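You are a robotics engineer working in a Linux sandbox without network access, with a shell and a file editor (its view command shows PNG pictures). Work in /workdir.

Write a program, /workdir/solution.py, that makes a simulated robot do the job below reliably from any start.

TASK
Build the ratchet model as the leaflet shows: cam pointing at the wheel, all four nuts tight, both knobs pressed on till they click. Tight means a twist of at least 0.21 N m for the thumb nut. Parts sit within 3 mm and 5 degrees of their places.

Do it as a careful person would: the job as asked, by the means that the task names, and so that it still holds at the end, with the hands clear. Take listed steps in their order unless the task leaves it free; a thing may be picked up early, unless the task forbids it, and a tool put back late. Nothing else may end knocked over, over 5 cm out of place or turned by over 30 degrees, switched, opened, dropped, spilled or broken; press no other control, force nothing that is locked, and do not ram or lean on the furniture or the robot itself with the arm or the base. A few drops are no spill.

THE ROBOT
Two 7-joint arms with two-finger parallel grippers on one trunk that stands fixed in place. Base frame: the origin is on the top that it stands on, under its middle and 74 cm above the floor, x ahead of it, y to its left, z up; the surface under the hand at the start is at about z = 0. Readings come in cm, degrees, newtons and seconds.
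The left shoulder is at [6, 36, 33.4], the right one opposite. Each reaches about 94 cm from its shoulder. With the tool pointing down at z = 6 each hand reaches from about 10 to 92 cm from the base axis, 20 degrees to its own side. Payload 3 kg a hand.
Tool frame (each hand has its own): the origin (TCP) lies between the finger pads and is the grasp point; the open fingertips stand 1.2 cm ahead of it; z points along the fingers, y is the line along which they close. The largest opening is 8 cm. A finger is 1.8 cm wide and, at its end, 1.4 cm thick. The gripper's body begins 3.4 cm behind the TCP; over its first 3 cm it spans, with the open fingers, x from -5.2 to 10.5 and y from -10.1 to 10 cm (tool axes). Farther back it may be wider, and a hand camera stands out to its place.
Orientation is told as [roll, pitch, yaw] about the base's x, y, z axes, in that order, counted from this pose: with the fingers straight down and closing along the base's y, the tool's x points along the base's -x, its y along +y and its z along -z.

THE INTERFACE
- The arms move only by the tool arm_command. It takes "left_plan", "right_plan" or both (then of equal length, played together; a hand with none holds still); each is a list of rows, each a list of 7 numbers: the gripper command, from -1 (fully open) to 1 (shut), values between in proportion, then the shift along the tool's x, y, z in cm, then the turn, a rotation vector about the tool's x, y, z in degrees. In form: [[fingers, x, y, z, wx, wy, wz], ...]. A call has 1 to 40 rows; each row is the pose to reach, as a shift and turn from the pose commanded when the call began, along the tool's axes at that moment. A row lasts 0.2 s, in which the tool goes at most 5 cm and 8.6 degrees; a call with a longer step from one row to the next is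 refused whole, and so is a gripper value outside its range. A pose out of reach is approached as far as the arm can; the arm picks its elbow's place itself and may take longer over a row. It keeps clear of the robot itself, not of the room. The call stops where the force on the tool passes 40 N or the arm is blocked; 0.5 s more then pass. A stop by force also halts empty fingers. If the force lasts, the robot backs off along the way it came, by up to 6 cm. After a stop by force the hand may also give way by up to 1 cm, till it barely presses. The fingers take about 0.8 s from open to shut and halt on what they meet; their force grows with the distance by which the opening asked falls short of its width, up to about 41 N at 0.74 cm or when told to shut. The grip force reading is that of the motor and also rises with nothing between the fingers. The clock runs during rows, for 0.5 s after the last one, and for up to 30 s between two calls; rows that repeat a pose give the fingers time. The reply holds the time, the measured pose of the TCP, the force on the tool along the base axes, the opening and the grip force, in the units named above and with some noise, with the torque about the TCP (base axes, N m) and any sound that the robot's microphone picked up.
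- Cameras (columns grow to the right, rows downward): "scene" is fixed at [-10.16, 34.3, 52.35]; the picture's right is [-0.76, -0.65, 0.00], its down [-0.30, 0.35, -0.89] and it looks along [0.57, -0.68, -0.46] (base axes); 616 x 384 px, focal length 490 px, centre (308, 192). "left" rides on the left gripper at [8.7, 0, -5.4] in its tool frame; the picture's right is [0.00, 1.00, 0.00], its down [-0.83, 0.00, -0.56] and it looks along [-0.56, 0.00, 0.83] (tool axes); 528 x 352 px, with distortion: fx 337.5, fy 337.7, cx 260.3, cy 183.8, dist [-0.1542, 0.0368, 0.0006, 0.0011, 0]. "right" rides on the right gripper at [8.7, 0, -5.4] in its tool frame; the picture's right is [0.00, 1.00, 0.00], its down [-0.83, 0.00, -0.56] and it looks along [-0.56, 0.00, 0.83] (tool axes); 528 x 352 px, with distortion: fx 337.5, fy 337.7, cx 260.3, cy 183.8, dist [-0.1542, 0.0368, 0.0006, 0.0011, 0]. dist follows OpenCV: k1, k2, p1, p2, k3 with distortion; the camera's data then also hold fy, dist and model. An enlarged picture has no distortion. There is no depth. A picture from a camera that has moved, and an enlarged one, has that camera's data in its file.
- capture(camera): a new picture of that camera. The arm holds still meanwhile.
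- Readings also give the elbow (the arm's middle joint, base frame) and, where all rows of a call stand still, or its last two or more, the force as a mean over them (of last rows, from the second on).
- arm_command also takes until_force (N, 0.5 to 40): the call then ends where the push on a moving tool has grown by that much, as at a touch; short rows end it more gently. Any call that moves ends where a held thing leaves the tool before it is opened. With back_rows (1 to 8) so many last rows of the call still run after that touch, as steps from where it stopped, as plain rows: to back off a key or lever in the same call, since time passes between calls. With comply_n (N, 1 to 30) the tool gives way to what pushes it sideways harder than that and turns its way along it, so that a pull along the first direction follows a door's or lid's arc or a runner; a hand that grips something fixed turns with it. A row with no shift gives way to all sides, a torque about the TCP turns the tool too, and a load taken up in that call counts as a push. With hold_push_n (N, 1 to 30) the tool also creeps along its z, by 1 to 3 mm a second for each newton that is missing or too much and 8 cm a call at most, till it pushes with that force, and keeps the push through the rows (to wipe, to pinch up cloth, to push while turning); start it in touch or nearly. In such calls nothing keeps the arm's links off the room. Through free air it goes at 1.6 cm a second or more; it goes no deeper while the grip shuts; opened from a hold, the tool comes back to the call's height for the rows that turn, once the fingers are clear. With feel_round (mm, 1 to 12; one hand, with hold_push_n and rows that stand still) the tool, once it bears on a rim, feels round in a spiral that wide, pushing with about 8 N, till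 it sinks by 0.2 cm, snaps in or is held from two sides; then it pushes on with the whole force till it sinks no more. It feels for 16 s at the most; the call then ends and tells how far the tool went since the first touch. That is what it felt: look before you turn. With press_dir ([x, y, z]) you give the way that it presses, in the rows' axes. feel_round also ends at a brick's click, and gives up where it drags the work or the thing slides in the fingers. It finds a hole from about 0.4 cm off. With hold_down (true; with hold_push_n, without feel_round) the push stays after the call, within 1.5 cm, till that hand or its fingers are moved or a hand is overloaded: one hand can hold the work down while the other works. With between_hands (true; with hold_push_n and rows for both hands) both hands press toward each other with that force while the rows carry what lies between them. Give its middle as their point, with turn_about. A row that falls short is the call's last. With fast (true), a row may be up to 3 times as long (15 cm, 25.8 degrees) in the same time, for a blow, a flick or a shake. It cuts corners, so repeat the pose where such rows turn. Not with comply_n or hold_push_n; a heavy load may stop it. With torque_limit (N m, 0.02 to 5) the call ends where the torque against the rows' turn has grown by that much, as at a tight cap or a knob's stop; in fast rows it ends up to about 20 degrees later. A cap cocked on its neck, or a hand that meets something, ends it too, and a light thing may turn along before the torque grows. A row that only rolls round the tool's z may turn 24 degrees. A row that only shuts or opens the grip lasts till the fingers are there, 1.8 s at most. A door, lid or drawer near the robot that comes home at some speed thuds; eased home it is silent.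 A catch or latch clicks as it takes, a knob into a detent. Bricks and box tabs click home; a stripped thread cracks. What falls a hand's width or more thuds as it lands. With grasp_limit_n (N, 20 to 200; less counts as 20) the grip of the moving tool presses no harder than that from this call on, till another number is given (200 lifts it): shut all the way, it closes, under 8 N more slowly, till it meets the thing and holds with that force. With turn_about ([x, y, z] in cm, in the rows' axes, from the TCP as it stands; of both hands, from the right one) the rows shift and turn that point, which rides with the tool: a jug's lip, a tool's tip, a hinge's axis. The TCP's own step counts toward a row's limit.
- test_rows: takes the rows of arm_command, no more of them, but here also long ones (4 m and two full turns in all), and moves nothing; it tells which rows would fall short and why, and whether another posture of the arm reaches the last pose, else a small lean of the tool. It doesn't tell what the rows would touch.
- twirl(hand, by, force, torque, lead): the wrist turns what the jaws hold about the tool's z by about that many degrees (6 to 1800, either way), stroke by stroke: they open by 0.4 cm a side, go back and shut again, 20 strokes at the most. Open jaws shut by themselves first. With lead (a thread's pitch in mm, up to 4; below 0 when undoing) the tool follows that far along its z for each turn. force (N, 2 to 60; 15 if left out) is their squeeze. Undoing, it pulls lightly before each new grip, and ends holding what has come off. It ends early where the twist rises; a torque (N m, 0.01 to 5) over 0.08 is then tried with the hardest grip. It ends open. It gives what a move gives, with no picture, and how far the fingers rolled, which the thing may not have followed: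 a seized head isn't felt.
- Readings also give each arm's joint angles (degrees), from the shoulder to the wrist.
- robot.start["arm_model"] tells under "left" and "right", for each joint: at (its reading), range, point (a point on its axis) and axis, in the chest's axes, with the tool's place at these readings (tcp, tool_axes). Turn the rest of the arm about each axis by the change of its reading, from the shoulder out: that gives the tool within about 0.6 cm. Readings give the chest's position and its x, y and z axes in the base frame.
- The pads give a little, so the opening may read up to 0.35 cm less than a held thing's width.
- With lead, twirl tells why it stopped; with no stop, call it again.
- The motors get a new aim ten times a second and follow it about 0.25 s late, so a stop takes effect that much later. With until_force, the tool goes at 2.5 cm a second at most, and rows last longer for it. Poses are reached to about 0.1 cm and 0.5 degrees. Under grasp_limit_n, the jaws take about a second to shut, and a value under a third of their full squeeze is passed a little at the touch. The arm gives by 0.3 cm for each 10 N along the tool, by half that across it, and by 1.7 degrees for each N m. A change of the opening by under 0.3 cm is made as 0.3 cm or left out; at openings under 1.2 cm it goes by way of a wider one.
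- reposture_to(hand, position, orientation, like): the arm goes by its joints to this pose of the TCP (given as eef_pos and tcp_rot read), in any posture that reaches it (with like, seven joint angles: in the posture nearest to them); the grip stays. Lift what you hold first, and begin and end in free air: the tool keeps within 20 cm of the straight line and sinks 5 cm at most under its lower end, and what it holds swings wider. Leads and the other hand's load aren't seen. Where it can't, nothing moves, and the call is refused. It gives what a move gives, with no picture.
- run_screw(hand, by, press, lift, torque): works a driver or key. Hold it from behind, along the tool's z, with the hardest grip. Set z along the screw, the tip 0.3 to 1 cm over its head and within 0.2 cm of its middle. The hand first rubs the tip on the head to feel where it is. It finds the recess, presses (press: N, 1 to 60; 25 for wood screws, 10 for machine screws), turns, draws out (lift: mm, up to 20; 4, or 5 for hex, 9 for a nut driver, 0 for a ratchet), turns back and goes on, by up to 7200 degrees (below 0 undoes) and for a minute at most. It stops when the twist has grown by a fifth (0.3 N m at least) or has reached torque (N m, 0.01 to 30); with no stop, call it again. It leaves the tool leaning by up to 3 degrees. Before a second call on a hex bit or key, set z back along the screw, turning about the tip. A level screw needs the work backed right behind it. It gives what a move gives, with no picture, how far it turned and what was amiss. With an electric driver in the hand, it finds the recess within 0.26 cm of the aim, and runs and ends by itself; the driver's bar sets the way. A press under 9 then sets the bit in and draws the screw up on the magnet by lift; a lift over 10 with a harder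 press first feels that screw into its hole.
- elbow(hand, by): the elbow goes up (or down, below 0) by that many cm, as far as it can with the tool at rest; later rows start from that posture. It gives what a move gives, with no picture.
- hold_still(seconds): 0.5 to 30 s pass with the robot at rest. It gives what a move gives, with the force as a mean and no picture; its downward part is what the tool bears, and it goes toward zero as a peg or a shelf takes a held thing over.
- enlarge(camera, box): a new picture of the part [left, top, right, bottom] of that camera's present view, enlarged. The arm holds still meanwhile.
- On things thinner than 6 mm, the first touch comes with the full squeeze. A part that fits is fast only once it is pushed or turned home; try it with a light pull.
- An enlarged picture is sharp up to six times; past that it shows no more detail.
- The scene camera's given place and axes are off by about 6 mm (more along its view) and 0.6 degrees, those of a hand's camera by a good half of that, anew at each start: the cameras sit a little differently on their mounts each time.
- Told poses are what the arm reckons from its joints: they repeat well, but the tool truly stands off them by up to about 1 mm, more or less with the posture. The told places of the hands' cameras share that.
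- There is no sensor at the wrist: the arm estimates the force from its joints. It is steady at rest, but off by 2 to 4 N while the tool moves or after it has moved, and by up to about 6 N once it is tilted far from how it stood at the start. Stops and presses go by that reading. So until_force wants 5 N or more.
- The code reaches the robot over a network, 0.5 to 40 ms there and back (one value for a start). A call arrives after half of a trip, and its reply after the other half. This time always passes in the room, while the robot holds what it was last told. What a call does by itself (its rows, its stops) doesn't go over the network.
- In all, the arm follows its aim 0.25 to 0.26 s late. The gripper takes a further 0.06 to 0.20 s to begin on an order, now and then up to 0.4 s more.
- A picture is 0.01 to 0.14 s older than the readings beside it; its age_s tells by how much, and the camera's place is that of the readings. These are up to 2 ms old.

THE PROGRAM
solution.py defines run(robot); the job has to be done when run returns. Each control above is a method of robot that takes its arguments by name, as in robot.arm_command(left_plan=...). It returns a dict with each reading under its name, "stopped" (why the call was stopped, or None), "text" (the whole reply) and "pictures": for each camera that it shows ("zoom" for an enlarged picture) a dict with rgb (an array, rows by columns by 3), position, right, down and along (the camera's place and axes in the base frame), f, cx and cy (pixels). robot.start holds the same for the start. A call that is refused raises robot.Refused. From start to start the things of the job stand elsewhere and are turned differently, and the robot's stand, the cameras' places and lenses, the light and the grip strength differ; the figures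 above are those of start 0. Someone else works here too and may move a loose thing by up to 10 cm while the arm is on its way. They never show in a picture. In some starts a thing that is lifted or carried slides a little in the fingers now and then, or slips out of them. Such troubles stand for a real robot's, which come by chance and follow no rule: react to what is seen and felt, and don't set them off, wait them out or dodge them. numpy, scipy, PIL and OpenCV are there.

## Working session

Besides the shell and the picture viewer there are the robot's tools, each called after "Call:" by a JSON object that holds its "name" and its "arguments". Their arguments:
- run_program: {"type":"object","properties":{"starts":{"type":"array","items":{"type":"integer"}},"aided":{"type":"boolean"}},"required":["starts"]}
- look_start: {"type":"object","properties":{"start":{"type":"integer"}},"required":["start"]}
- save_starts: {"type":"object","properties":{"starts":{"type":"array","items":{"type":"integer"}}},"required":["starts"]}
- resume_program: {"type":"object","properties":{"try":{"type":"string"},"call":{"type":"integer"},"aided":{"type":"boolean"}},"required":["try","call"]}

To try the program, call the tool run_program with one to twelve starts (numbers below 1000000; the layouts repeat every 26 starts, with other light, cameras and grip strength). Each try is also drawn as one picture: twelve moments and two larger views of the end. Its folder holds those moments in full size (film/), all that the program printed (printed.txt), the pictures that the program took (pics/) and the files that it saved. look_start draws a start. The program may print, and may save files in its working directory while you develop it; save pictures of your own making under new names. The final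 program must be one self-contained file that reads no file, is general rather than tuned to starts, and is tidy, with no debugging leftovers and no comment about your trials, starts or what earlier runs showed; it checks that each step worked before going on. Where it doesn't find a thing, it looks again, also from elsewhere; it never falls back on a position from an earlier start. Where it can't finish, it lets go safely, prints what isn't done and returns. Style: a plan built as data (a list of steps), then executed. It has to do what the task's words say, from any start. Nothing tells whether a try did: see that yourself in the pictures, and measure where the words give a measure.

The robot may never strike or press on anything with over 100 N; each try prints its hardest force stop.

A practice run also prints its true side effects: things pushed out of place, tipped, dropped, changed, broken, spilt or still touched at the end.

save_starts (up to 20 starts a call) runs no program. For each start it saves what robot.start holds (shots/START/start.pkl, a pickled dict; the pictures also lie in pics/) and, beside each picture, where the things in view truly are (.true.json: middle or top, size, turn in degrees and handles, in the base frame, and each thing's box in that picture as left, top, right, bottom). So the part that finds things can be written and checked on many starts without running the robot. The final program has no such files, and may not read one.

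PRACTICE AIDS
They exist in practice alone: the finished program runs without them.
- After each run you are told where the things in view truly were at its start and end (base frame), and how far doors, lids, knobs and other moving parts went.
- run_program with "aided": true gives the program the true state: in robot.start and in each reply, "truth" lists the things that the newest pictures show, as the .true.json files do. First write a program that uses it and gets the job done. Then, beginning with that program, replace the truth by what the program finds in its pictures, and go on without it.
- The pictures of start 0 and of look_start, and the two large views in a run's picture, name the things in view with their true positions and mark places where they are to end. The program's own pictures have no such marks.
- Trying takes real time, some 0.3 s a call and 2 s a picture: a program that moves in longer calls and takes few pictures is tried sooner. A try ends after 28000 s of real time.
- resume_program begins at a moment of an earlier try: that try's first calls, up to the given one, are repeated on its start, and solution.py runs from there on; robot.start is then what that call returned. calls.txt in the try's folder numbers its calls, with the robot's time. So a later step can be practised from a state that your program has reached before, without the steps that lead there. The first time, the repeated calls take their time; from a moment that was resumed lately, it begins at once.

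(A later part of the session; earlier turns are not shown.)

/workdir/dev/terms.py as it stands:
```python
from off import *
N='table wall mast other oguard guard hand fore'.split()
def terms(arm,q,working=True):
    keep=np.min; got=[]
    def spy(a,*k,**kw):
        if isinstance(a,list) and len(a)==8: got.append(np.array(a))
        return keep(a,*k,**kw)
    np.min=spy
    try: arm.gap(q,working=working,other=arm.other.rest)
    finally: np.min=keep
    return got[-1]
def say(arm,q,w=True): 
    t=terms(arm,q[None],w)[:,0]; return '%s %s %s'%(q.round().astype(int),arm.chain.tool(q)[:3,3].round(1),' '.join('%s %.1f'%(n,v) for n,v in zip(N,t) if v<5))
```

```bash
cd /workdir && cat src/6_fitting.py src/6_fitting_b.py
```

```text
# ---------------------------------------------------------------- measuring a part by its edges

ON_TABLE = (1.0, 1.0, 0.03, 0, 0, 10)    # how far a pose may be off: shifts, then turns


def edge_points(kind, eye):
    """Points on a part's edges as seen from a place, all in its own frame: points, directions, shades."""
    rows = []
    for prism in (prism for prism in kind.prisms if prism.drawn and (prism.high > 0 or eye[2] < 0)):
        middle = prism.outline.mean(0)
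        if prism.radius:
            angles = np.linspace(0, 2 * np.pi, int(16 + 28 * prism.radius), endpoint=False)
            spokes = np.c_[np.cos(angles), np.sin(angles)]
            rim = np.c_[middle + prism.radius * spokes, -spokes[:, 1], spokes[:, 0]]
            towards = eye[:2] - middle
            half = np.arccos(min(prism.radius / length(towards), 1))
            sides = np.arctan2(towards[1], towards[0]) + np.array([half, -half])
            uprights = middle + prism.radius * np.c_[np.cos(sides), np.sin(sides)]
        else:
            uprights = prism.outline
            rim = np.array([(*(a + share * (b - a)), *((b - a) / length(b - a)))
                            for a, b in zip(prism.outline, np.roll(prism.outline, -1, axis=0))
                            for share in np.linspace(0, 1, min(int(length(b - a) / 0.15) + 3, 70))[1:-1]])
        flat, side = prism.low == prism.high, 1 if prism.high > 0 else -1
        rows += [(x, y, prism.low, side * dx, side * dy, 0, *prism.shade, 0.15 * side if flat else 0.01) for x, y, dx, dy in rim]
        rows += [(x - dy * prism.chamfer, y + dx * prism.chamfer, prism.high, dx, dy, 0, 0, 0, 0, 0.01 if prism.chamfer else -0.01)
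                 for x, y, dx, dy in rim if not flat]
        rows += [(x, y, z, 0, 0, 1, 0, 0, 0, 0) for z in np.arange(prism.low + 0.2, prism.high - 0.1, 0.15) for x, y in uprights]
    rows = np.array(rows)
    shown = ~hidden(rows[:, :3] + rows[:, 9:] * (0, 0, 1), eye, kind.prisms, -0.04)
    return rows[shown, :3], rows[shown, 3:6], rows[shown, 6:9]


def hidden(points, eye, prisms, margin):
    """Which points cannot be seen from a place because of the prisms, grown by a margin."""
    result, rays = np.zeros(len(points), bool), eye - points
    for prism in (prism for prism in prisms if prism.high > prism.low and not prism.clear):
        normals, limits = prism.faces
        limits = limits + np.r_[np.full(len(limits) - 2, margin), max(margin, 0), 0]
        speeds = rays @ normals.T + 1e-12
        crossings = (limits - points @ normals.T) / speeds
        result |= np.where(speeds < 0, crossings, 0).max(1).clip(0) < np.where(speeds > 0, crossings, 1).min(1).clip(None, 1)
    return result


@dataclass
class Edges:
    """Edges found in one view near those of the drawing."""
    view: View
    points: np.ndarray
    pixels: np.ndarray
    normals: np.ndarray
    scales: np.ndarray     # cm per pixel
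    strong: np.ndarray
    share: float           # of the drawing's edges that the view can show
    votes: np.ndarray      # for an edge at each half pixel across the drawing's

    def misses(self, frame, camera_frame=None):
        offsets = self.view.project(carry(frame, self.points), camera_frame) - self.pixels
        return (offsets * self.normals).sum(1) * self.scales


def find_edges(view, kind, frame, others, reach):
    eye = view.frame[:3, 3]
    points, directions, shades = edge_points(kind, carry(inverse(frame), eye))
    places = carry(frame, points)
    pixels = view.project(places)
    in_tool = carry(inverse(view.tool), np.vstack([places, eye]))
    shown = view.holds(pixels, 4) & ~hidden(in_tool[:-1], in_tool[-1], hand_prisms(view.opening)[:6], 0.1)
    for other in others:
        if length(other.frame[:2, 3] - frame[:2, 3]) < 20:
            back = inverse(other.frame)
            shown &= ~hidden(carry(back, places + (0, 0, 0.2)), carry(back, eye), other.kind.prisms, 0.15)
    along = view.project(carry(frame, points + 0.01 * directions)) - pixels
    scales = length(places - eye) / view.focal
    shown &= length(along) * scales > 0.002
    points, pixels, along, scales, shades = (rows[shown] for rows in (points, pixels, along, scales, shades))
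    along = along / length(along)[:, None]
    normals = np.c_[along[:, 1], -along[:, 0]]    # they point into a figure that is seen from above
    width = max(reach / scales.mean(), 3) if len(points) else 3
    steps = np.arange(-width - 1.5, width + 1.6, 0.5)
    samples = (pixels[:, None, None] + steps[:, None, None] * normals[:, None, None]
               + np.linspace(-3, 3, 4)[:, None] * along[:, None, None])
    profiles = np.stack([ndimage.map_coordinates(view.smooth[..., k], [samples[..., 1], samples[..., 0]], order=1,
                                                 mode="nearest").mean(-1) for k in range(3)], -1)
    slopes = profiles[:, 6:] - profiles[:, :-6]
    strength = np.where(shades.any(1)[:, None], (slopes * shades[:, None]).sum(-1), length(slopes))
    strength = strength / (profiles.mean((1, 2))[:, None] + 20)
    steps, rows = steps[3:-3], np.arange(len(points))
    peaks = (strength[:, 1:-1] >= strength[:, :-2]) & (strength[:, 1:-1] > strength[:, 2:])
    best = (peaks * np.sqrt(strength[:, 1:-1].clip(0)) * np.exp(-(steps[1:-1] / width) ** 2)).argmax(1) + 1
    before, top, after = (strength[rows, best + k] for k in (-1, 0, 1))
    offsets = steps[best] + (0.25 * (before - after) / np.minimum(before - 2 * top + after, -1e-9)).clip(-0.5, 0.5)
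    votes = ndimage.grey_dilation(peaks * np.sqrt(strength[:, 1:-1].clip(0.03, 0.25) - 0.03), size=(1, 5))
    return Edges(view, points, pixels + offsets[:, None] * normals, normals, scales,
                 peaks[rows, best - 1] & (top > 0.06), shown.mean(), ndimage.gaussian_filter1d(votes, 2, mode="constant"))


def nudged(frame, change, pivot):
    """A pose shifted and turned along the axes of another."""
    return pivot @ screw(change) @ inverse(pivot) @ frame


def best_shift(kind, frame, views, others, reach, tool=None):
    """The pose within a reach at which most of a part's edges are met: on its level, or between a tool's fingers."""
    along = np.linspace(-reach, reach, 25)
    if tool is None:
        pivot, turns = pose(frame[:3, 3]), np.degrees(along[::2] / kind.reach) if kind.closing else [0]
        trials = np.array([(x, y, 0, 0, 0, yaw) for x in along for y in along for yaw in turns])
    else:
        pivot, turns = tool, np.linspace(-1, 1, 13) * min(15, 60 / kind.extent)
        trials = np.array([(x, 0, z, 0, pitch, 0) for x in along for z in along for pitch in turns])
    scores = -1e-3 * length(trials)
    for edges in (find_edges(view, kind, frame, others, 1.5 * reach) for view in views):
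        rates = np.array([edges.misses(nudged(frame, 0.01 * unit, pivot)) - edges.misses(frame) for unit in np.eye(6)])
        count = edges.votes.shape[1]
        index = np.rint(count / 2 - 0.5 + 200 * trials @ rates / edges.scales).astype(int).clip(0, count - 1)
        scores += edges.votes[np.arange(len(edges.points)), index].sum(1)
    return nudged(frame, trials[scores.argmax()], pivot)


@dataclass
class Match:
    kind: Kind
    frame: np.ndarray
    support: float    # the share of the visible edges that were found where the drawing has them
    shown: float
    count: int = 0    # of the edge points that were looked for
    score: float = 0.0


def refine(kind, frame, views, others=(), slack=ON_TABLE, reaches=(0.4, 0.2, 0.1), tool=None, mount_slack=np.zeros(6)):
    """Fit a part's pose, and if wanted the camera's mounting, to the edges in some views."""
    camera, slack = views[0].camera, np.r_[slack, mount_slack]
    free, first_mount, state = np.flatnonzero(slack), camera.mount.copy(), np.zeros(12)

    def placed(values):
        return nudged(frame, values[:6], pose(frame[:3, 3]) if tool is None else tool)

    def misses(values):
        lens = LENS @ screw(first_mount + values[6:])
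        return np.concatenate([edges.misses(placed(values), edges.view.tool @ lens) for edges in found])

    for reach in reaches:
        found = [find_edges(view, kind, placed(state), others, reach) for view in views]
        strong, scales = (np.concatenate([getattr(edges, name) for edges in found]) for name in ("strong", "scales"))
        if strong.sum() < 12:
            return Match(kind, frame, 0.0, max(edges.share for edges in found))
        noise = np.hypot(0.015, 0.5 * scales)
        for softness in (reach, reach / 2, reach / 4, reach / 4):
            errors = misses(state)
            jacobian = np.stack([misses(state + 1e-3 * np.eye(12)[k]) - errors for k in free], 1) / 1e-3
            weights = strong / (1 + (errors / np.hypot(softness, noise)) ** 2) ** 2 / noise ** 2
            weights = weights * min(1, 60 * len(views) / strong.sum())
            normal = jacobian.T @ (jacobian * weights[:, None]) + np.diag(slack[free] ** -2.0)
            state[free] -= np.linalg.solve(normal, jacobian.T @ (weights * errors) + state[free] / slack[free] ** 2)
        camera.mount = first_mount + state[6:]
    support = (strong & (np.abs(misses(state)) < np.hypot(0.05, 1.2 * scales))).mean()
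    return Match(kind, placed(state), support, max(edges.share for edges in found), len(strong))


def locate(kind, frame, views, others=(), reach=0.6, slack=ON_TABLE, tool=None):
    """Measure a part that lies within a reach of where it is thought to be."""
    start = best_shift(kind, frame, views, others, reach, tool)
    return refine(kind, start, views, others, slack, (max(reach / 4, 0.15), 0.15, 0.1), tool)


# ---------------------------------------------------------------- finding a part by its colour and outline

def sketch(kind, yaw, slant, cell, half):
    """How a part shows in the evidence at its level, seen along a slant (cm aside per cm of height)."""
    image = np.zeros((2 * half + 1,) * 2, np.float32)
    side, top, hole = {"steel": (0, 1, -0.7), "black": (1, 0.6, 1)}.get(kind.colour, (1, 1, 0))

    def pixels(points):
        points = carry(upright(0, 0, 0, yaw), points)
        return ((points[:, :2] - (points[:, 2:] - kind.level) * slant) / cell + half)[:, ::-1]
    for prism in kind.prisms:
        if prism.own or (prism.drawn and prism.high > prism.low):
            fill(image, pixels(prism.corners()), side * prism.own)
            fill(image, pixels(prism.corners([prism.high])), top * prism.own)
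        elif prism.shade == DARKER and prism.high > 0:
            fill(image, pixels(prism.corners()), hole)
    return cv2.GaussianBlur(image, (0, 0), 0.8)


def likely_places(kind, views, centre, radius, close=True):
    """Poses near a point at which the views look like the part, best first, each with its likeness."""
    cell = (0.08 if close else 0.2) * (2.5 if kind is BASE else 1)
    eye = views[0].frame[:3, 3]
    slant = (eye[:2] - centre[:2]) / (eye[2] - kind.level) * close
    half = int((kind.reach + 0.6 + 1.2 * length(slant) + (kind is BASE)) / cell)
    steps = int(radius / cell)
    points = grid(centre[:2] - (half + steps) * cell, cell, (2 * (half + steps) + 1,) * 2, kind.level)
    evidence, seen = flatten(views, lambda view: view.evidence(kind.colour), points)
    if not seen.any():
        return []
    evidence = np.float32(np.where(seen, evidence, np.median(evidence[seen])))
    evidence += 0.04 * np.float32(np.indices(seen.shape).sum(0) % 2)
    yaws = range(0, 180 if kind.sign or kind is COVER else 360, 6 if close or kind is BASE else 20) if kind.closing else [0]
    sketches = [sketch(kind, yaw, slant, cell, half) for yaw in yaws]
    scores = np.array([cv2.matchTemplate(evidence, image, cv2.TM_CCOEFF_NORMED) for image in sketches])
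    best, places = scores.max(0) * seen[half:-half, half:-half], []
    for i, j in np.argwhere((best == ndimage.maximum_filter(best, int(2.5 / cell))) & (best > 0.45)):
        which = scores[:, i, j].argmax()
        contrast = best[i, j] * evidence[i:i + 2 * half + 1, j:j + 2 * half + 1].std() / sketches[which].std()
        if contrast > (0.08 if kind.colour == "steel" else 0.4):
            places.append((best[i, j], upright(*points[i + half, j + half, :2], 0, yaws[which])))
    return sorted(places, key=lambda place: -place[0])


def sign_strength(kind, frame, views):
    if not kind.sign:
        return 0.0
    colour, points = kind.sign
    values, seen = flatten(views, lambda view: view.evidence(colour), carry(frame, points)[None])
    return (values * seen).mean()


def recognise(kind, views, centre, radius, others):
    """The best match for this kind among what the views show near a point, or None."""
    matches = []
    for likeness, frame in likely_places(kind, views, centre, radius)[:2]:
        for yaw in {COVER: (0, 180, 12, 192, -12, 168)}.get(kind, (0, 180) if kind.sign else (0,)):
            start = frame @ upright(0, 0, 0, yaw)
            fits = [refine(kind, start, views, others, reaches=(0.6, 0.3, 0.15, 0.1))]
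            if fits[0].support < 0.8:
                fits.append(locate(kind, start, views, others, 2.0 if kind is BASE else 0.8))
            for match in fits:
                match.score = match.support + likeness + 2 * sign_strength(kind, match.frame, views)
            matches += fits
    return max(matches, key=lambda match: match.score, default=None)


# ---------------------------------------------------------------- finding a part that has fallen

ANYHOW, AT_REST = (0.5, 0.5, 0.5, 15, 15, 15), (0.5, 0.5, 0.5, 0, 0, 15)


class Outlines:
    """The directions of the edges and the colour in one view, in cells of a millimetre at some distance."""

    def __init__(self, view, kind, point, others):
        self.view, self.kind = view, kind
        self.scale = min(length(point - view.frame[:3, 3]) / view.focal / 0.1, 1)
        colour, unknown = view.coloured(kind.colour), view.unblocked.copy()
        for other, prism in ((other, prism) for other in others for prism in other.kind.prisms):
            corners = view.project(carry(other.frame, prism.corners()))
            if other.kind.colour == kind.colour and prism.own:
                fill(colour, corners, 0.4 * (other.kind is WHEEL))
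            if prism.radius < 2 and length(prism.outline - prism.outline[0]).max() < 7 and prism.high > prism.low:
                fill(unknown, corners, 0.3)
            cv2.polylines(unknown, [cv2.convexHull(np.int32(corners.clip(-9999, 9999)))], True, 0.3, int(3 / self.scale))
        layers = np.dstack([view.tones, colour, unknown * view.unblocked]) * np.float32([1, 1.5, 1.5, 1, 1])
        layers = np.dstack([cv2.resize(layer, None, fx=self.scale, fy=self.scale, interpolation=cv2.INTER_AREA)
                            for layer in np.moveaxis(layers, -1, 0)])
        down, across = np.gradient(layers[..., :3], axis=(0, 1))
        slopes = np.dstack([(across ** 2 - down ** 2).sum(-1), 2 * (across * down).sum(-1), (across ** 2 + down ** 2).sum(-1)])
        slopes = cv2.GaussianBlur(slopes, (0, 0), 0.9)
        field = np.dstack([slopes[..., :2] / (slopes[..., 2:] + 4e-4), layers[..., 3] - 0.6]) * layers[..., 4:]
        self.half = int(14 * length(kind.corners - kind.centre).max())
        self.field = cv2.copyMakeBorder(field, *[self.half] * 4, cv2.BORDER_CONSTANT)

    def cells(self, points):
        return (self.view.project(points) + 0.5) * self.scale - 0.5

    def scores(self, frame):
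        """How well the part, as it shows in this pose, fits with its centre at each cell."""
        points, directions, _ = edge_points(self.kind, carry(inverse(frame), self.view.frame[:3, 3]))
        cells, middle = self.cells(carry(frame, points)), self.cells(carry(frame, self.kind.centre))
        along = self.cells(carry(frame, points + 0.01 * directions)) - cells
        angles, weights = 2 * np.arctan2(along[:, 1], along[:, 0]), (10 * length(along)).clip(0, 1) / 100
        template = np.zeros((2 * self.half + 1, 2 * self.half + 1, 3), np.float32)
        columns, rows = np.rint(cells - middle + self.half).clip(0, 2 * self.half).astype(int).T
        np.add.at(template[..., :2], (rows, columns), -np.c_[np.cos(angles), np.sin(angles)] * weights[:, None])
        faces = np.zeros(template.shape[:2], np.float32)
        for prism in (prism for prism in self.kind.prisms if prism.own):
            fill(faces, self.cells(carry(frame, prism.corners())) - middle + self.half, 1)
        template[..., 2] = faces * 0.7 * weights.sum() / max(faces.sum(), 1)
        return cv2.matchTemplate(self.field, template, cv2.TM_CCORR) - 0.4 * weights.sum()


def lying_poses(kind, centre, step):
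    """The poses in which a part may lie with its centre at a point, rest by rest."""
    return [[upright(*centre, yaw) @ rest for yaw in range(0, 360, step if kind.closing or abs(rest[2, 2]) < 0.5 else 360)]
            for rest in kind.rests]


def glimpses(kind, view, others):
    """The places in a view that look most like the part, each as a match taken to lie a little over the table."""
    aim = view.on_level(view.size / 2, 2.0)
    outlines, matches = Outlines(view, kind, aim, others), []
    for frames in lying_poses(kind, aim, 15):
        scores = np.array([outlines.scores(frame) for frame in frames])
        best = scores.max(0)
        peaks = np.argwhere((best == ndimage.maximum_filter(best, 25)) & (best > -0.1))
        for row, column in sorted(peaks, key=lambda peak: -best[tuple(peak)])[:20]:
            centre = view.on_level(np.array([column + 0.5, row + 0.5]) / outlines.scale - 0.5, aim[2])
            match = refine(kind, pose(centre - aim) @ frames[scores[:, row, column].argmax()], [view], others, ANYHOW)
            match.score = best[row, column] + match.support
            matches.append(match)
    return matches


def examine(kind, views, eye, point, others):
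    """Fit a part that lies anyhow, at any height, near the line of sight from a place to a point."""
    matches = []
    sight = point + (np.arange(0.3, 9, 0.12)[:, None] - point[2]) * (eye - point) / (eye - point)[2]
    centres = (sight[:, None, None] + grid((-1.5, -1.5), 0.1, (31, 31), 0)).reshape(-1, 3)
    fields = [Outlines(view, kind, point, ()) for view in views]
    cells = [np.rint(field.cells(centres)).clip(0, field.view.size * field.scale - 1.5).astype(int).T for field in fields]

    def rated(frame):
        scores = np.mean([field.scores(frame)[rows, columns] for field, (columns, rows) in zip(fields, cells)], 0)
        return scores.max(), pose(centres[scores.argmax()] - carry(frame, kind.centre)) @ frame

    def best_of(frames):
        return max(map(rated, frames), key=lambda pair: pair[0])[1]

    def fit(start, slack, credit):
        match = refine(kind, start, views, others, slack, (0.4, 0.25, 0.15, 0.1, 0.1))
        match.score = match.count * (match.support - 0.4 + credit)
        return match

    for frames in lying_poses(kind, point, 12):
        start = best_of(frames)
        opposite = [frame for frame in frames if np.trace(frame[:3, :3].T @ start[:3, :3]) < 0]
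        for start in [start] + [best_of(opposite) for _ in opposite[:1]]:
            matches.append(fit(start, AT_REST, 0.04))
            for step in (20, 12, 7):
                tilts = [np.zeros(3)] + [step * turn("z", heading)[0] for heading in range(0, 360, 60)]
                start = best_of(nudged(start, np.r_[0, 0, 0, tilt], pose(carry(start, kind.centre))) for tilt in tilts)
            matches.append(fit(start, ANYHOW, 0))
    best = max(matches, key=lambda match: match.score)
    flipped = nudged(best.frame, (0, 0, 0, 0, 180, 0) if kind is BLOCK else (0, 0, 0, 180, 0, 0), best.frame @ pose(kind.centre))
    if kind.reversible:
        best.frame = max(best.frame, flipped, key=lambda frame: frame[2, 2])
    elif kind in (GREEN_PAWL, RED_PAWL):
        best.frame = max(best.frame, flipped, key=lambda frame: tip_support(kind, frame, views, others))
    return best


def tip_support(kind, frame, views, others):
    """How well the edges at a pawl's tip are met: only there does it differ from itself upside down."""
    found = [find_edges(view, kind, frame, others, 0.25) for view in views]
    misses = np.concatenate([np.where(edges.strong, edges.misses(frame), 1)[edges.points[:, 0] < -5.05] for edges in found])
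    return np.exp(-(misses / 0.06) ** 2).sum() / max(len(misses), 1)
```

```bash
cd /workdir/dev && cat tail_log.py off.py study.py ed.py; ls ../runs | tail -30
```

```text
import os,pickle,time,traceback,glob,copy,builtins
np.set_printoptions(suppress=True,precision=2,linewidth=200)
def pack(v):
    return dict(png=cv2.imencode('.jpg',v.rgb,[1,96])[1],tool=v.tool,opening=v.opening,joints=v.joints,other=v.other_joints,focal=v.focal,middle=v.middle,side=v.camera.arm.side,mount=v.camera.mount.copy(),tint=v.camera.tint)
LOG=[]; B=None; CK=[]; CLOCK=[0]; TRUTH=[[]]; DBG=open('dbg.txt','w'); NOTES=[]
def print(*a):
    builtins.print('%4.0f'%CLOCK[0],*a,file=DBG,flush=True)
    if a and not str(a[0]).startswith((' ','=')): NOTES.append('%.0f %s'%(CLOCK[0],' '.join(map(str,a))))
WORD={'base':'base','bush':'bush','wheel':'wheel','green pawl':'green','red pawl':'red m','cam':'cam','spring block':'block','spacer':'spacer','cover':'model cover','thumb nut':'nut','yellow knob':'yellow k','purple knob':'purple'}
def true_of(kind,frame):
    c=[t for t in TRUTH[0] if WORD[kind.name] in t['name']]
    return min(c,key=lambda t:length(np.array(t['centre'])-frame[:3,3]),default=None)
def DEBUG(tag,views,kind,frame,matches):
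    LOG.append(dict(tag=tag,clock=CLOCK[0],views=[pack(v) for v in (views[:1] if tag=='identify' else views)],kind=kind.name,frame=frame,things=[(t.kind.name,t.frame) for t in B.room.things],matches=[(m.kind.name,m.frame,m.support,m.shown,m.score) for m in matches if m],truth=TRUTH[0]))
    m=max(filter(None,matches),key=lambda m:m.score,default=None)
    if not m: return
    t=true_of(m.kind,m.frame)
    print('  ',len(LOG)-1,tag,m.kind.name,np.r_[m.frame[:3,3],yaw_of(m.frame)],'d',np.r_[(m.frame-frame)[:3,3],wrapped(yaw_of(m.frame)-yaw_of(frame))],'%.2f/%.2f'%(m.support,m.shown),'' if not t else 'T %s %s t%s'%(t['centre'],t['yaw'],t.get('tilt')))
_read=Arm.read
def _r(self,reply):
    CLOCK[0]=reply['clock']
    if reply.get('stopped') and 'as much as was asked' not in reply['stopped']: print('   STOP',reply['stopped'][:110])
    if 'heard' in reply.get('text',''): print('   SOUND',reply['text'].split('heard')[1][:40].split('\n')[0])
    return _read(self,reply)
Arm.read=_r
_cut=Camera.cut
def _k(self,box):
    reply=self.arm.robot.enlarge(camera=self.arm.side,box=[int(e) for e in box]); TRUTH[0]=reply.get('truth',[]); return View(reply['pictures']['zoom'],self)
Camera.cut=_k
_take=Builder.take
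def _t(self,w):
    print('  take',w.thing.kind.name,w.arm.side,'lean %.0f lift %s cost %.0f/%.0f'%((180-tilt_of(w.take.tool))*np.sign(w.take.tool[2,0]),w.take.lift,w.take.cost,w.put.cost),'ROUGH'*w.rough); _take(self,w)
Builder.take=_t
def state(B):
    return dict(things=[(t.kind.name,t.frame,t.support,t.seat) for t in B.room.things],walls=list(B.room.walls),fixtures=B.room.fixtures,cams=[(a.camera.mount,a.camera.tint,a.camera.calibrated) for a in B.arms],
      data=[{k:v for k,v in a.camera.data.items() if k!='rgb'} for a in B.arms],joints=B.arms[0].joints.copy(),fingers=[a.fingers for a in B.arms],clock=CLOCK[0],arm=B.arms.index(B.arm))
def checkpoint(i):
    B.arms[0].call('hold_still',seconds=0.55); CK.append(dict(step=i,**state(B))); print('== step',i,PLAN[i].words if i<len(PLAN) else '')
def restore(robot):
    for f in sorted(glob.glob('/workdir/runs/*/ckpt.pkl'))[::-1]:
        if f.split('start')[-1].split('/')[0]!=os.getcwd().split('start')[-1]: continue
        for c in sorted(pickle.load(open(f,'rb')),key=lambda c:abs(c['clock']-robot.start['clock'])):
            if abs(c['clock']-robot.start['clock'])<2+.03*c['clock'] and length(Chain('right').tool(c['joints'])[:3,3]-robot.start['right_eef_pos'])<1.5:
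                print('restored',f[14:17],c['step'],c['clock'],robot.start['clock'])
                robot.start['pictures']={s:dict(d,rgb=np.zeros((352,528,3),'u1')) for s,d in zip(('right','left'),c['data'])}
                B=Builder(robot); KN={k.name:k for k in KINDS}; B.arm=B.arms[c['arm']]
                B.room.things=[Thing(KN[n],f,s,seat) for n,f,s,seat in c['things']]; B.room.walls=c['walls']; B.room.fixtures=c['fixtures']
                for a,cam,fi in zip(B.arms,c['cams'],c['fingers']): a.camera.mount,a.camera.tint,a.camera.calibrated=cam; a.fingers=fi
                B.room.update(); return B,c['step']
    raise SystemExit('no checkpoint %s %s'%(robot.start['clock'],robot.start['right_eef_pos']))
def dump():
    if B.scene.stations: pickle.dump([[pack(v) for v in g] for g in B.scene.stations],open('survey.pkl','wb'))
    pickle.dump(dict(log=LOG,**state(B)),open('log.pkl','wb')); pickle.dump(CK,open('ckpt.pkl','wb'))
def run(robot):
    global B
    t=time.time(); i=0
    if robot.start['clock']>0: B,i=restore(robot)
    else: B=Builder(robot)
    try:
        for i in range(i,min(len(PLAN),int(globals().get('LAST',99)))):
            if i: checkpoint(i)
            if B.attempt(PLAN[i]): print('GAVE UP',i); break
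            if i==0 and B.scene.missing(): print('missing',[k.name for k in B.scene.missing()])
        else: print('DONE')
    except Exception: print(traceback.format_exc()[-420:])
    print('real %.0fs'%(time.time()-t)); dump(); builtins.print(' | '.join(NOTES)[-900:])
_swing=Arm.swing
def _s(self,a,b):
    try: _swing(self,a,b)
    except Trouble as e:
        if 'stopped on its way' in str(e) and not getattr(e,'seen',0):
            e.seen=1; print('   LEG',self.side,a.round(),b.round(),'at',self.joints.round(),'tool',self.tool[:3,3],'F',self.force,'gap %.1f'%self.gap(self.joints[None])[0],'other',self.other.joints.round())
        raise
Arm.swing=_s
import os,sys,time,pickle,glob,json,re; sys.path.insert(0,'/workdir/dev')
from lib import *
from mont import mont
np.set_printoptions(precision=2,suppress=True,linewidth=170)
class Obj: pass
def world(s):
    r=Obj(); r.start=pickle.load(open(f'/workdir/shots/{s%26}/start.pkl','rb')); r.Refused=RuntimeError
    room=Room(); R=Arm(r,'right',room); L=Arm(r,'left',room); R.other,L.other=L,R
    return room,{'right':Camera(R),'left':Camera(L)}
def unpack(d,cams):
    v=View.__new__(View); v.camera=cams[d['side']]; v.tool=d['tool']; v.opening=d['opening']; v.joints=d['joints']; v.other_joints=d['other']
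    v.rgb=cv2.imdecode(d['png'],1); v.size=np.array(v.rgb.shape[1::-1]); v.focal=d['focal']; v.middle=d['middle']
    return v
def survey(s):
    f=sorted(glob.glob(f'/workdir/runs/*_start{s}/survey.pkl'))[-1]
    room,cams=world(s)
    return room,cams,[[unpack(d,cams) for d in g] for g in pickle.load(open(f,'rb'))]
def bgr(v,gain=1): return np.clip(v.rgb[:,:,::-1]*float(gain),0,255).astype('u1').copy()
def truth(s):
    seen={}
    for f in glob.glob(f'/workdir/shots/{s%26}/pics/*.true.json'):
        d=json.load(open(f))
        for t in (d if isinstance(d,list) else d.get('things',d)): seen[(t['name'],tuple(t['centre']))]=t
    return list(seen.values())
def overlay(v,kind,frame,others=(),gain=1.3,k=1,reach=0.1):
    im=bgr(v,gain)
    if k!=1: im=cv2.resize(im,None,fx=k,fy=k,interpolation=cv2.INTER_CUBIC)
    e=find_edges(v,kind,frame,others,reach)
    if len(e.points)==0: return im
    ok=e.strong&(np.abs(e.misses(frame))<np.hypot(.05,1.2*e.scales))
    for (u,w),o in zip((v.project(carry(frame,e.points))+.5)*k-.5,ok): cv2.circle(im,(int(round(u)),int(round(w))),1,(0,255,0) if o else (0,0,255),-1)
    return im
KN={k.name:k for k in KINDS}
def lastrun(s): return sorted(glob.glob(f'/workdir/runs/*_start{s}'))[-1]
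def mapimg(s,D):
    room,cams,G=survey(s); top=0;n=0
    for g in G:
        a,seen=flatten(g,lambda v:v.smooth,MAP); top=top+a*seen[...,None]; n=n+seen
    im=np.clip(top/np.maximum(n,1)[...,None]*1.3,0,255)[...,::-1].astype('u1').copy()
    f=D['fixtures']>0; im[f]=im[f]*0.6+np.array([0,0,90])
    for nrm,o in D['walls']: im[np.abs(MAP[...,:2]@nrm-o)<.2]=(0,255,255)
    for name,fr,*_ in D["things"]:
        for p in KN[name].prisms:
            cv2.polylines(im,[np.int32(cell_of(carry(fr,p.corners([0])))[:,::-1]*16)],True,(255,255,0),1,shift=4)
    return im[::-1,::-1].copy()
def loadlog(s):
    D=pickle.load(open((s if isinstance(s,str) else lastrun(s))+'/log.pkl','rb')); return D
def logviews(l,s=0):
    room,cams=world(s); vs=[unpack(d,cams) for d in l['views']]
    vs[0].camera.mount=l['views'][0]['mount'].copy(); vs[0].camera.tint=l['views'][0]['tint']; return vs
def logover(l,i=-1,gain=1.3):
    vs=logviews(l); m=max(l['matches'],key=lambda m:m[4]) if l['matches'] else (l['kind'],l['frame'],0,0)
    oth=[Thing(KN[n],f) for n,f in l['things'] if not (n==m[0] and apart(f,m[1])<1.5)]
    im=overlay(vs[i],KN[m[0]],m[1],oth,gain); cv2.putText(im,'%s %s %.2f'%(l['tag'],m[0],m[2]),(3,14),0,.5,(0,255,255),1); return im
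def builder(run,step=None):
    d=rundir(run); s=int(d.split('start')[-1])
    c=loadlog(d) if step is None else [c for c in pickle.load(open(d+'/ckpt.pkl','rb')) if c['step']==step][0]
    r=Obj(); r.start=pickle.load(open(f'/workdir/shots/{s%26}/start.pkl','rb')); r.Refused=RuntimeError
    B=Builder(r); B.room.things=[Thing(KN[n],f,s,seat) for n,f,s,seat in c['things']]; B.room.walls=c['walls']; B.room.fixtures=c['fixtures']
    for a in B.arms: a.joints=a.rest.copy()
    B.room.update(); return B
def rundir(run): return '/workdir/runs/'+run if os.path.isdir('/workdir/runs/'+run) else sorted(glob.glob('/workdir/runs/%s*'%run))[-1]
from terms import *
EXTRA={0:[('cover',42.5,-17,-90)],10:[('cover',42.5,13,-90)],6:[('red pawl',18.8,-69.0,82)],11:[('cam',14.9,14.8,-45)],12:[('cam',28.8,5.2,-55)],14:[('spring block',14.3,-47.6,143)],20:[('spring block',24.95,-80.9,-43)]}
def setup(s):
    c=pickle.load(open(f'/workdir/v/map{s}.pkl','rb'))
    r=Obj(); r.start=pickle.load(open(f'/workdir/shots/{s%26}/start.pkl','rb')); r.Refused=RuntimeError
    B=Builder(r); B.room.things=[Thing(KN[n],f,su) for n,f,su,_ in c['things']]; B.room.walls=c['walls']; B.room.fixtures=c['fixtures']
    for n,x,y,a in EXTRA.get(s,[]):
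        if KN[n] in B.scene.missing(): B.room.things.append(Thing(KN[n],upright(x,y,0,a)))
    for a in B.arms: a.joints=a.rest.copy()
    B.room.update(); return B
def tag(w):
    l=180-tilt_of(w.take.tool); l*=np.sign(w.take.tool[2,0]+1e-9)
    return '%s%.0f%s'%(w.arm.side[0],l,'~'*w.rough+'_'*int(w.take.lift[2]<8)+'/'*int(length(w.take.lift[:2])>1))
def study(s):
    B=setup(s); out=[]; t0=time.time()
    def goto(arm,q,what):
        B.room.update([arm.load]); arm.other.joints=arm.other.rest.copy(); t=time.time()
        try: arm.route(q)
        except Trouble: out.append('\n   !path(%s) %s -> %s\n'%(what,say(arm,arm.joints,False),say(arm,q,False)))
        if time.time()-t>4: out.append('slow(%s %.0f)'%(what,time.time()-t))
        arm.joints=q.copy(); B.arm=arm
    def take(w):
        goto(w.arm,w.take.hover,'take '+w.thing.kind.name[:4]); w.arm.load,w.arm.grip=w.thing,inverse(w.thing.frame)@w.take.tool; w.arm.grip=inverse(w.arm.grip)
        goto(w.arm,w.put.hover,'put '+w.thing.kind.name[:4]); w.arm.load=None; w.thing.frame=levelled(w.put.tool@w.arm.grip)
        if 180-tilt_of(w.take.tool)>25 or w.arm.side=='left' or w.take.lift[2]<8 or length(w.take.lift[:2])>1: out.append('%s:%s'%(w.thing.kind.name[:3],tag(w)))
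        B.last=w.thing
    def relay(w): out.append('>'+w.thing.kind.name[:3]+'~'*w.rough); take(w); w.thing.frame[2,3]=0
    def draw(h):
        goto(h.arm,h.take.hover,'haul'); n=round(length(h.shift)); out.append('H%d'%n); B.scene.move_base(drawn_along(B.base.frame,h.post,h.shift/length(h.shift),n)[-1])
    B.take,B.relay,B.draw_base=take,relay,draw; B.scene.find=lambda *a:0
    for i,step in enumerate(PLAN):
        try:
            if step.action is Builder.make_room: B.make_room(*step.arguments)
            if step.action is Builder.put:
                p=step.arguments[0]; B.fetch(p); B.last.seat=raised(p.seat,p.rest); B.scene.move_base(B.base.frame)
            if step.action is Builder.tighten:
                pl=Planner(B.room,B.seated(step.arguments[0])); o=[x for a in B.arms if (x:=pl.sweep(a))]
                if not o or max(x[2] for x in o)<150: out.append('!sweep%s'%[int(x[2]) for x in o])
        except Trouble as e: out.append('!%d %s'%(i,e)); break
    return '%d (%.0fs) '%(s,time.time()-t0)+' '.join(out)
if __name__=='__main__':
    from multiprocessing import Pool
    for l in Pool(2).imap(study,[int(a) for a in sys.argv[1:]] or range(26)): print(l,flush=True)
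def sub(f,a,b,n=1):
    f='/workdir/'+f; s=open(f).read(); assert s.count(a)>=1,(f,a); assert n==0 or s.count(a)==n,(f,a,s.count(a)); open(f,'w').write(s.replace(a,b))
def between(f,a,b,new):
    f='/workdir/'+f; s=open(f).read(); assert s.count(a)==1,(f,a,s.count(a)); i=s.index(a); j=s.index(b,i) if b else len(s); open(f,'w').write(s[:i]+new+s[j:])
058_start12
058_start2
059_start1
059_start12
059_start13
059_start2
060_start1
060_start12
060_start13
060_start2
060_start4
060_start7
060_start8
060_start9
061_start1
061_start10
061_start11
061_start13
061_start16
061_start18
061_start2
061_start21
061_start25
061_start3
061_start5
061_start9
062_start11
062_start13
062_start21
062_start3
```

```bash
cd /workdir/runs && grep -h -c "" 061_*/dbg.txt | tr '\n' ' '; echo; grep -E "refused|fell short" 06[01]_*/dbg.txt | cut -c1-200 | head -12; for s in 21 25; do grep -B7 "does not sit well" 061_start$s/dbg.txt | cut -c1-150 | head -20; done
```

```text
403 475 82 345 439 61 457 447 453 422 404 417 
061_start11/dbg.txt: 143 put the bush on the main post: the right hand fell short
061_start11/dbg.txt: 254 put the bush on the main post: reposture_to was refused: it found no way there; nothing moved
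061_start11/dbg.txt: 277 put the bush on the main post: reposture_to was refused: it found no way there; nothing moved
061_start11/dbg.txt: 297 put the bush on the main post: reposture_to was refused: it found no way there; nothing moved
061_start11/dbg.txt: 319 put the bush on the main post: reposture_to was refused: it found no way there; nothing moved
061_start21/dbg.txt: 471 put the spacer on stud 3: the right hand fell short
061_start21/dbg.txt: 583 put the spacer on stud 3: reposture_to was refused: it found no way there; nothing moved
061_start21/dbg.txt: 718 put the spacer on stud 3: reposture_to was refused: it found no way there; nothing moved
061_start21/dbg.txt: 732 put the spacer on stud 3: reposture_to was refused: it found no way there; nothing moved
061_start21/dbg.txt: 748 put the spacer on stud 3: reposture_to was refused: it found no way there; nothing moved
061_start3/dbg.txt: 743 put the spacer on stud 3: the right hand fell short
 540    down 0.28 [-2.   0.2  0.9]
 541    down 0.28 [-1.8 -0.1  0.5]
 542    down 0.28 [-1.5 -0.7  0. ]
 543    down 0.25 [-1.  -0.4 -0.5]
 548    141 base base [ 30.97 -42.99   0.09 -88.94] d [-0.   -0.05 -0.01  0.01] 1.00/0.55 T [31.0, -42.9, 3.7] -89.0 t0
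 548    142 placed spacer [  24.83  -34.11    2.43 -122.94] d [ 0.03 -0.    0.74 -4.  ] 0.97/0.38 T [24.9, -34.0, 3.5] -152.0 t0
 548    placed [-0.01  0.02  0.74 -4.  ]
 548 put the spacer on stud 3: the spacer does not sit well
 448    down 0.34 [-2.7  0.7 -0.5]
 449    down 0.34 [-2.8 -0.5 -0.7]
 450    down 0.34 [-2.5 -0.1  0.1]
 451    down 0.31 [-3.5  0.9 -0.5]
 455    124 base base [ 32.58 -40.44   0.02 -89.84] d [-0.01  0.   -0.02 -0.02] 1.00/0.60 T [32.6, -40.4, 3.7] -90.0 t0
 455    125 placed spacer [ 26.62 -49.45   2.23 -23.67] d [0.02 0.01 0.6  6.17] 0.98/0.41 T [26.7, -49.5, 3.5] 28.0 t0
 455    placed [0.01 0.01 0.6  6.17]
 455 put the spacer on stud 2: the spacer does not sit well
```

```bash
cd /workdir/runs && for s in 5 10; do grep -B8 "does not bring" 061_start$s/dbg.txt | cut -c1-170 | head -20; done; grep -h "twists" 061_start2/dbg.txt | cut -c1-170| head -12; cat ../dev/terms.py; cat ../dev/diag.py
```

```text
 402   take spring block right lean -5 lift [ 0.   0.  10.5] cost 22/21 ROUGH
 431    95 hover spring block [ 51.08 -45.21  -0.01 100.66] d [-0.02  0.01 -0.01  0.75] 0.98/1.00 T [51.5, -45.1, 1.1] 101.0 t0
 439    width 2.11 35.6
 465    98 identify spring block [ 38.04 -39.97  -0.   -30.83] d [  -0.09    0.23   -0.   -170.83] 0.86/0.75 T [37.8, -40.3, 1.1] -31.0 t0
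 465   take spring block right lean 0 lift [ 0.   0.  10.5] cost 32/68 
 470    99 hover spring block [ 38.05 -40.01  -0.01 -31.04] d [ 0.01 -0.04 -0.   -0.21] 0.98/1.00 T [37.8, -40.3, 1.1] -31.0 t0
 475    100 grasp spring block [ 38.09 -40.    -0.03 -31.23] d [ 0.04  0.01 -0.02 -0.19] 1.00/1.00 T [37.8, -40.3, 1.1] -31.0 t0
 479    width 2.9 35.6
 480 put the spring block beside the red pawl: this hold does not bring the spring block to its place
--
 793    151 base base [ 25.85  -9.99  -0.   169.12] d [-0.   -0.   -0.01  0.04] 1.00/0.82 T [25.8, -10.0, 3.7] 169.0 t0
 793    152 placed spacer [  33.55  -17.59    1.7  -113.61] d [-0.   -0.01  0.1   2.27] 0.95/0.62 T [33.5, -17.6, 3.5] -77.0 t0
 793    placed [0.01 0.   0.1  2.27]
 794 == step 14 put the cover on the spacers
 794   take cover right lean 0 lift [ 0.   0.  10.5] cost 20/32 
 799    153 hover cover [ 42.48  14.71   0.   -89.46] d [-0.11  0.03  0.    0.05] 0.76/1.00 T [42.7, 14.7, 1.2] -89.0 t0
 804    154 grasp cover [ 42.48  14.68   0.03 -89.37] d [-0.   -0.03  0.03  0.09] 0.74/0.39 T [42.7, 14.7, 1.2] -89.0 t0
 808    width 0.98 36.0
 809 put the cover on the spacers: this hold does not bring the cover to its place
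 189   take green pawl right lean 5 lift [ 0.   0.  10.5] cost 16/6 ROUGH
 223    61 hover green pawl [ 45.02 -24.08   0.   -31.2 ] d [-0.02  0.01  0.    0.16] 0.94/0.90 T [43.2, -22.9, 1.1] -32.0 t0
 231    width 1.22 40.5
 264    62 inspect green pawl [25.15  9.58 -0.03 59.65] d [ 1.07  1.91 -2.03 59.65] 0.96/1.00 T [24.0, 7.7, 1.1] 59.0 t0
 264   take green pawl right lean 0 lift [ 0.   0.  10.5] cost 10/68 
 282    63 hover green pawl [25.15  9.54 -0.   59.63] d [-0.01 -0.04 -0.   -0.02] 0.89/1.00 T [24.0, 7.7, 1.1] 59.0 t0
 287    64 grasp green pawl [25.13  9.49 -0.02 59.53] d [-0.02 -0.04 -0.01 -0.1 ] 0.97/1.00 T [24.0, 7.7, 1.1] 59.0 t0
 291    width 1.89 40.1
 292 put the green pawl on its pin: this hold does not bring the green pawl to its place
 309    65 findbase base [ 22.44 -16.02   0.03  77.28] d [ 0.02  0.09  0.02 -0.14] 1.00/0.33 T [22.4, -16.1, 3.7] 77.0 t0
 326    66 inspect green pawl [25.18  9.64  0.02 59.22] d [ 1.11  1.88 -1.98 59.22] 0.96/1.00 T [24.0, 7.8, 1.1] 58.0 t0
 326   take green pawl right lean 0 lift [ 0.   0.  10.5] cost 10/68 
 342    67 hover green pawl [25.14  9.59 -0.01 59.2 ] d [-0.04 -0.05 -0.01 -0.03] 0.91/1.00 T [24.0, 7.8, 1.1] 58.0 t0
 347    68 grasp green pawl [25.12  9.54 -0.02 59.08] d [-0.01 -0.05 -0.01 -0.11] 0.97/1.00 T [24.0, 7.8, 1.1] 58.0 t0
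 351    width 1.89 40.1
 352 put the green pawl on its pin: this hold does not bring the green pawl to its place
1295    twists -0.128 [-0.18 -0.23 -0.11 -0.01 -0.1  -0.1  -0.06 -0.05 -0.11  0.01 -0.15 -0.1  -0.27 -0.05 -0.22 -0.17 -0.14 -0.21 -0.16 -0.14]
1406    twists 0.136 [-0.01  0.2   0.18  0.13  0.2   0.25  0.23  0.1   0.21 -0.05 -0.09  0.22  0.31  0.05  0.02  0.12 -0.09  0.37  0.15  0.22]
1477    twists -0.126 [-0.11 -0.11 -0.07 -0.08 -0.1  -0.1  -0.09 -0.08 -0.09 -0.12 -0.13 -0.21 -0.24 -0.24 -0.14 -0.17 -0.1  -0.15 -0.12 -0.06]
1582    twists 0.054 [ 0.19  0.06 -0.05 -0.16  0.02  0.08  0.08  0.01 -0.01 -0.07  0.11  0.    0.18  0.03 -0.01 -0.04  0.15  0.16  0.23  0.13]
1642    twists -0.090 [ 0.04  0.03 -0.1  -0.11 -0.05 -0.13 -0.13 -0.2  -0.1  -0.02  0.03  0.04 -0.03 -0.07 -0.11 -0.15 -0.11 -0.12 -0.24 -0.27]
1738    twists 0.117 [ 0.07 -0.02  0.01  0.17  0.19  0.19  0.11  0.2   0.26  0.26  0.22  0.21  0.07  0.04  0.02 -0.02  0.21  0.15 -0.05  0.05]
1851    twists -0.166 [-0.2  -0.12 -0.23 -0.16 -0.13 -0.09 -0.04 -0.28 -0.12  0.03 -0.03 -0.2  -0.1  -0.21 -0.18 -0.2  -0.36 -0.23 -0.18 -0.3 ]
1948    twists 0.022 [ 0.03  0.02  0.08 -0.03  0.13  0.15 -0.07 -0.07 -0.1  -0.04 -0.04  0.19  0.16  0.05  0.02 -0.1  -0.14  0.04  0.14  0.02]
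from off import *
N='table wall mast other oguard guard hand fore'.split()
def terms(arm,q,working=True):
    keep=np.min; got=[]
    def spy(a,*k,**kw):
        if isinstance(a,list) and len(a)==8: got.append(np.array(a))
        return keep(a,*k,**kw)
    np.min=spy
    try: arm.gap(q,working=working,other=arm.other.rest)
    finally: np.min=keep
    return got[-1]
def say(arm,q,w=True): 
    t=terms(arm,q[None],w)[:,0]; return '%s %s %s'%(q.round().astype(int),arm.chain.tool(q)[:3,3].round(1),' '.join('%s %.1f'%(n,v) for n,v in zip(N,t) if v<5))
from terms import *
def diag(B,thing,leans=LEANS,step=15):
    P=Planner(B.room,thing); k=thing.kind
    for arm in B.arms:
        for lean in leans:
            tools=np.array([f@grip_for(k,y,lean) for y in k.closing or (0,) for f in ([thing.frame] if k.closing else [thing.frame@upright(0,0,0,a) for a in range(0,360,step)])])
            c=P.hand_costs(tools,k.width+.8,[thing]); ok=tools[c<np.inf]
            s='%s %d hand %d'%(arm.side,lean,len(ok))
            if len(ok):
                q=np.vstack([arm.chain.postures(t) for t in ok]); s+=' post %d'%len(q)
                if len(q):
                    g=arm.gap(q,working=True,other=arm.other.rest); s+=' roomy %d best %s'%((g>.3).sum(),say(arm,q[g.argmax()]))
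                    q=q[g>.3]
                    if len(q):
                        t=arm.chain.tool(q)
                        s+=' rises '+str([int((arm.rises(q,a*np.cross(t[:,:3,1],(0,0,1))+(0,0,u))[1]<np.inf).sum()) for a,u in LIFTS])
            print(s)
if __name__=='__main__':
    B=builder('061_start11'); diag(B,B.scene.things(BUSH)[0],step=5)
```

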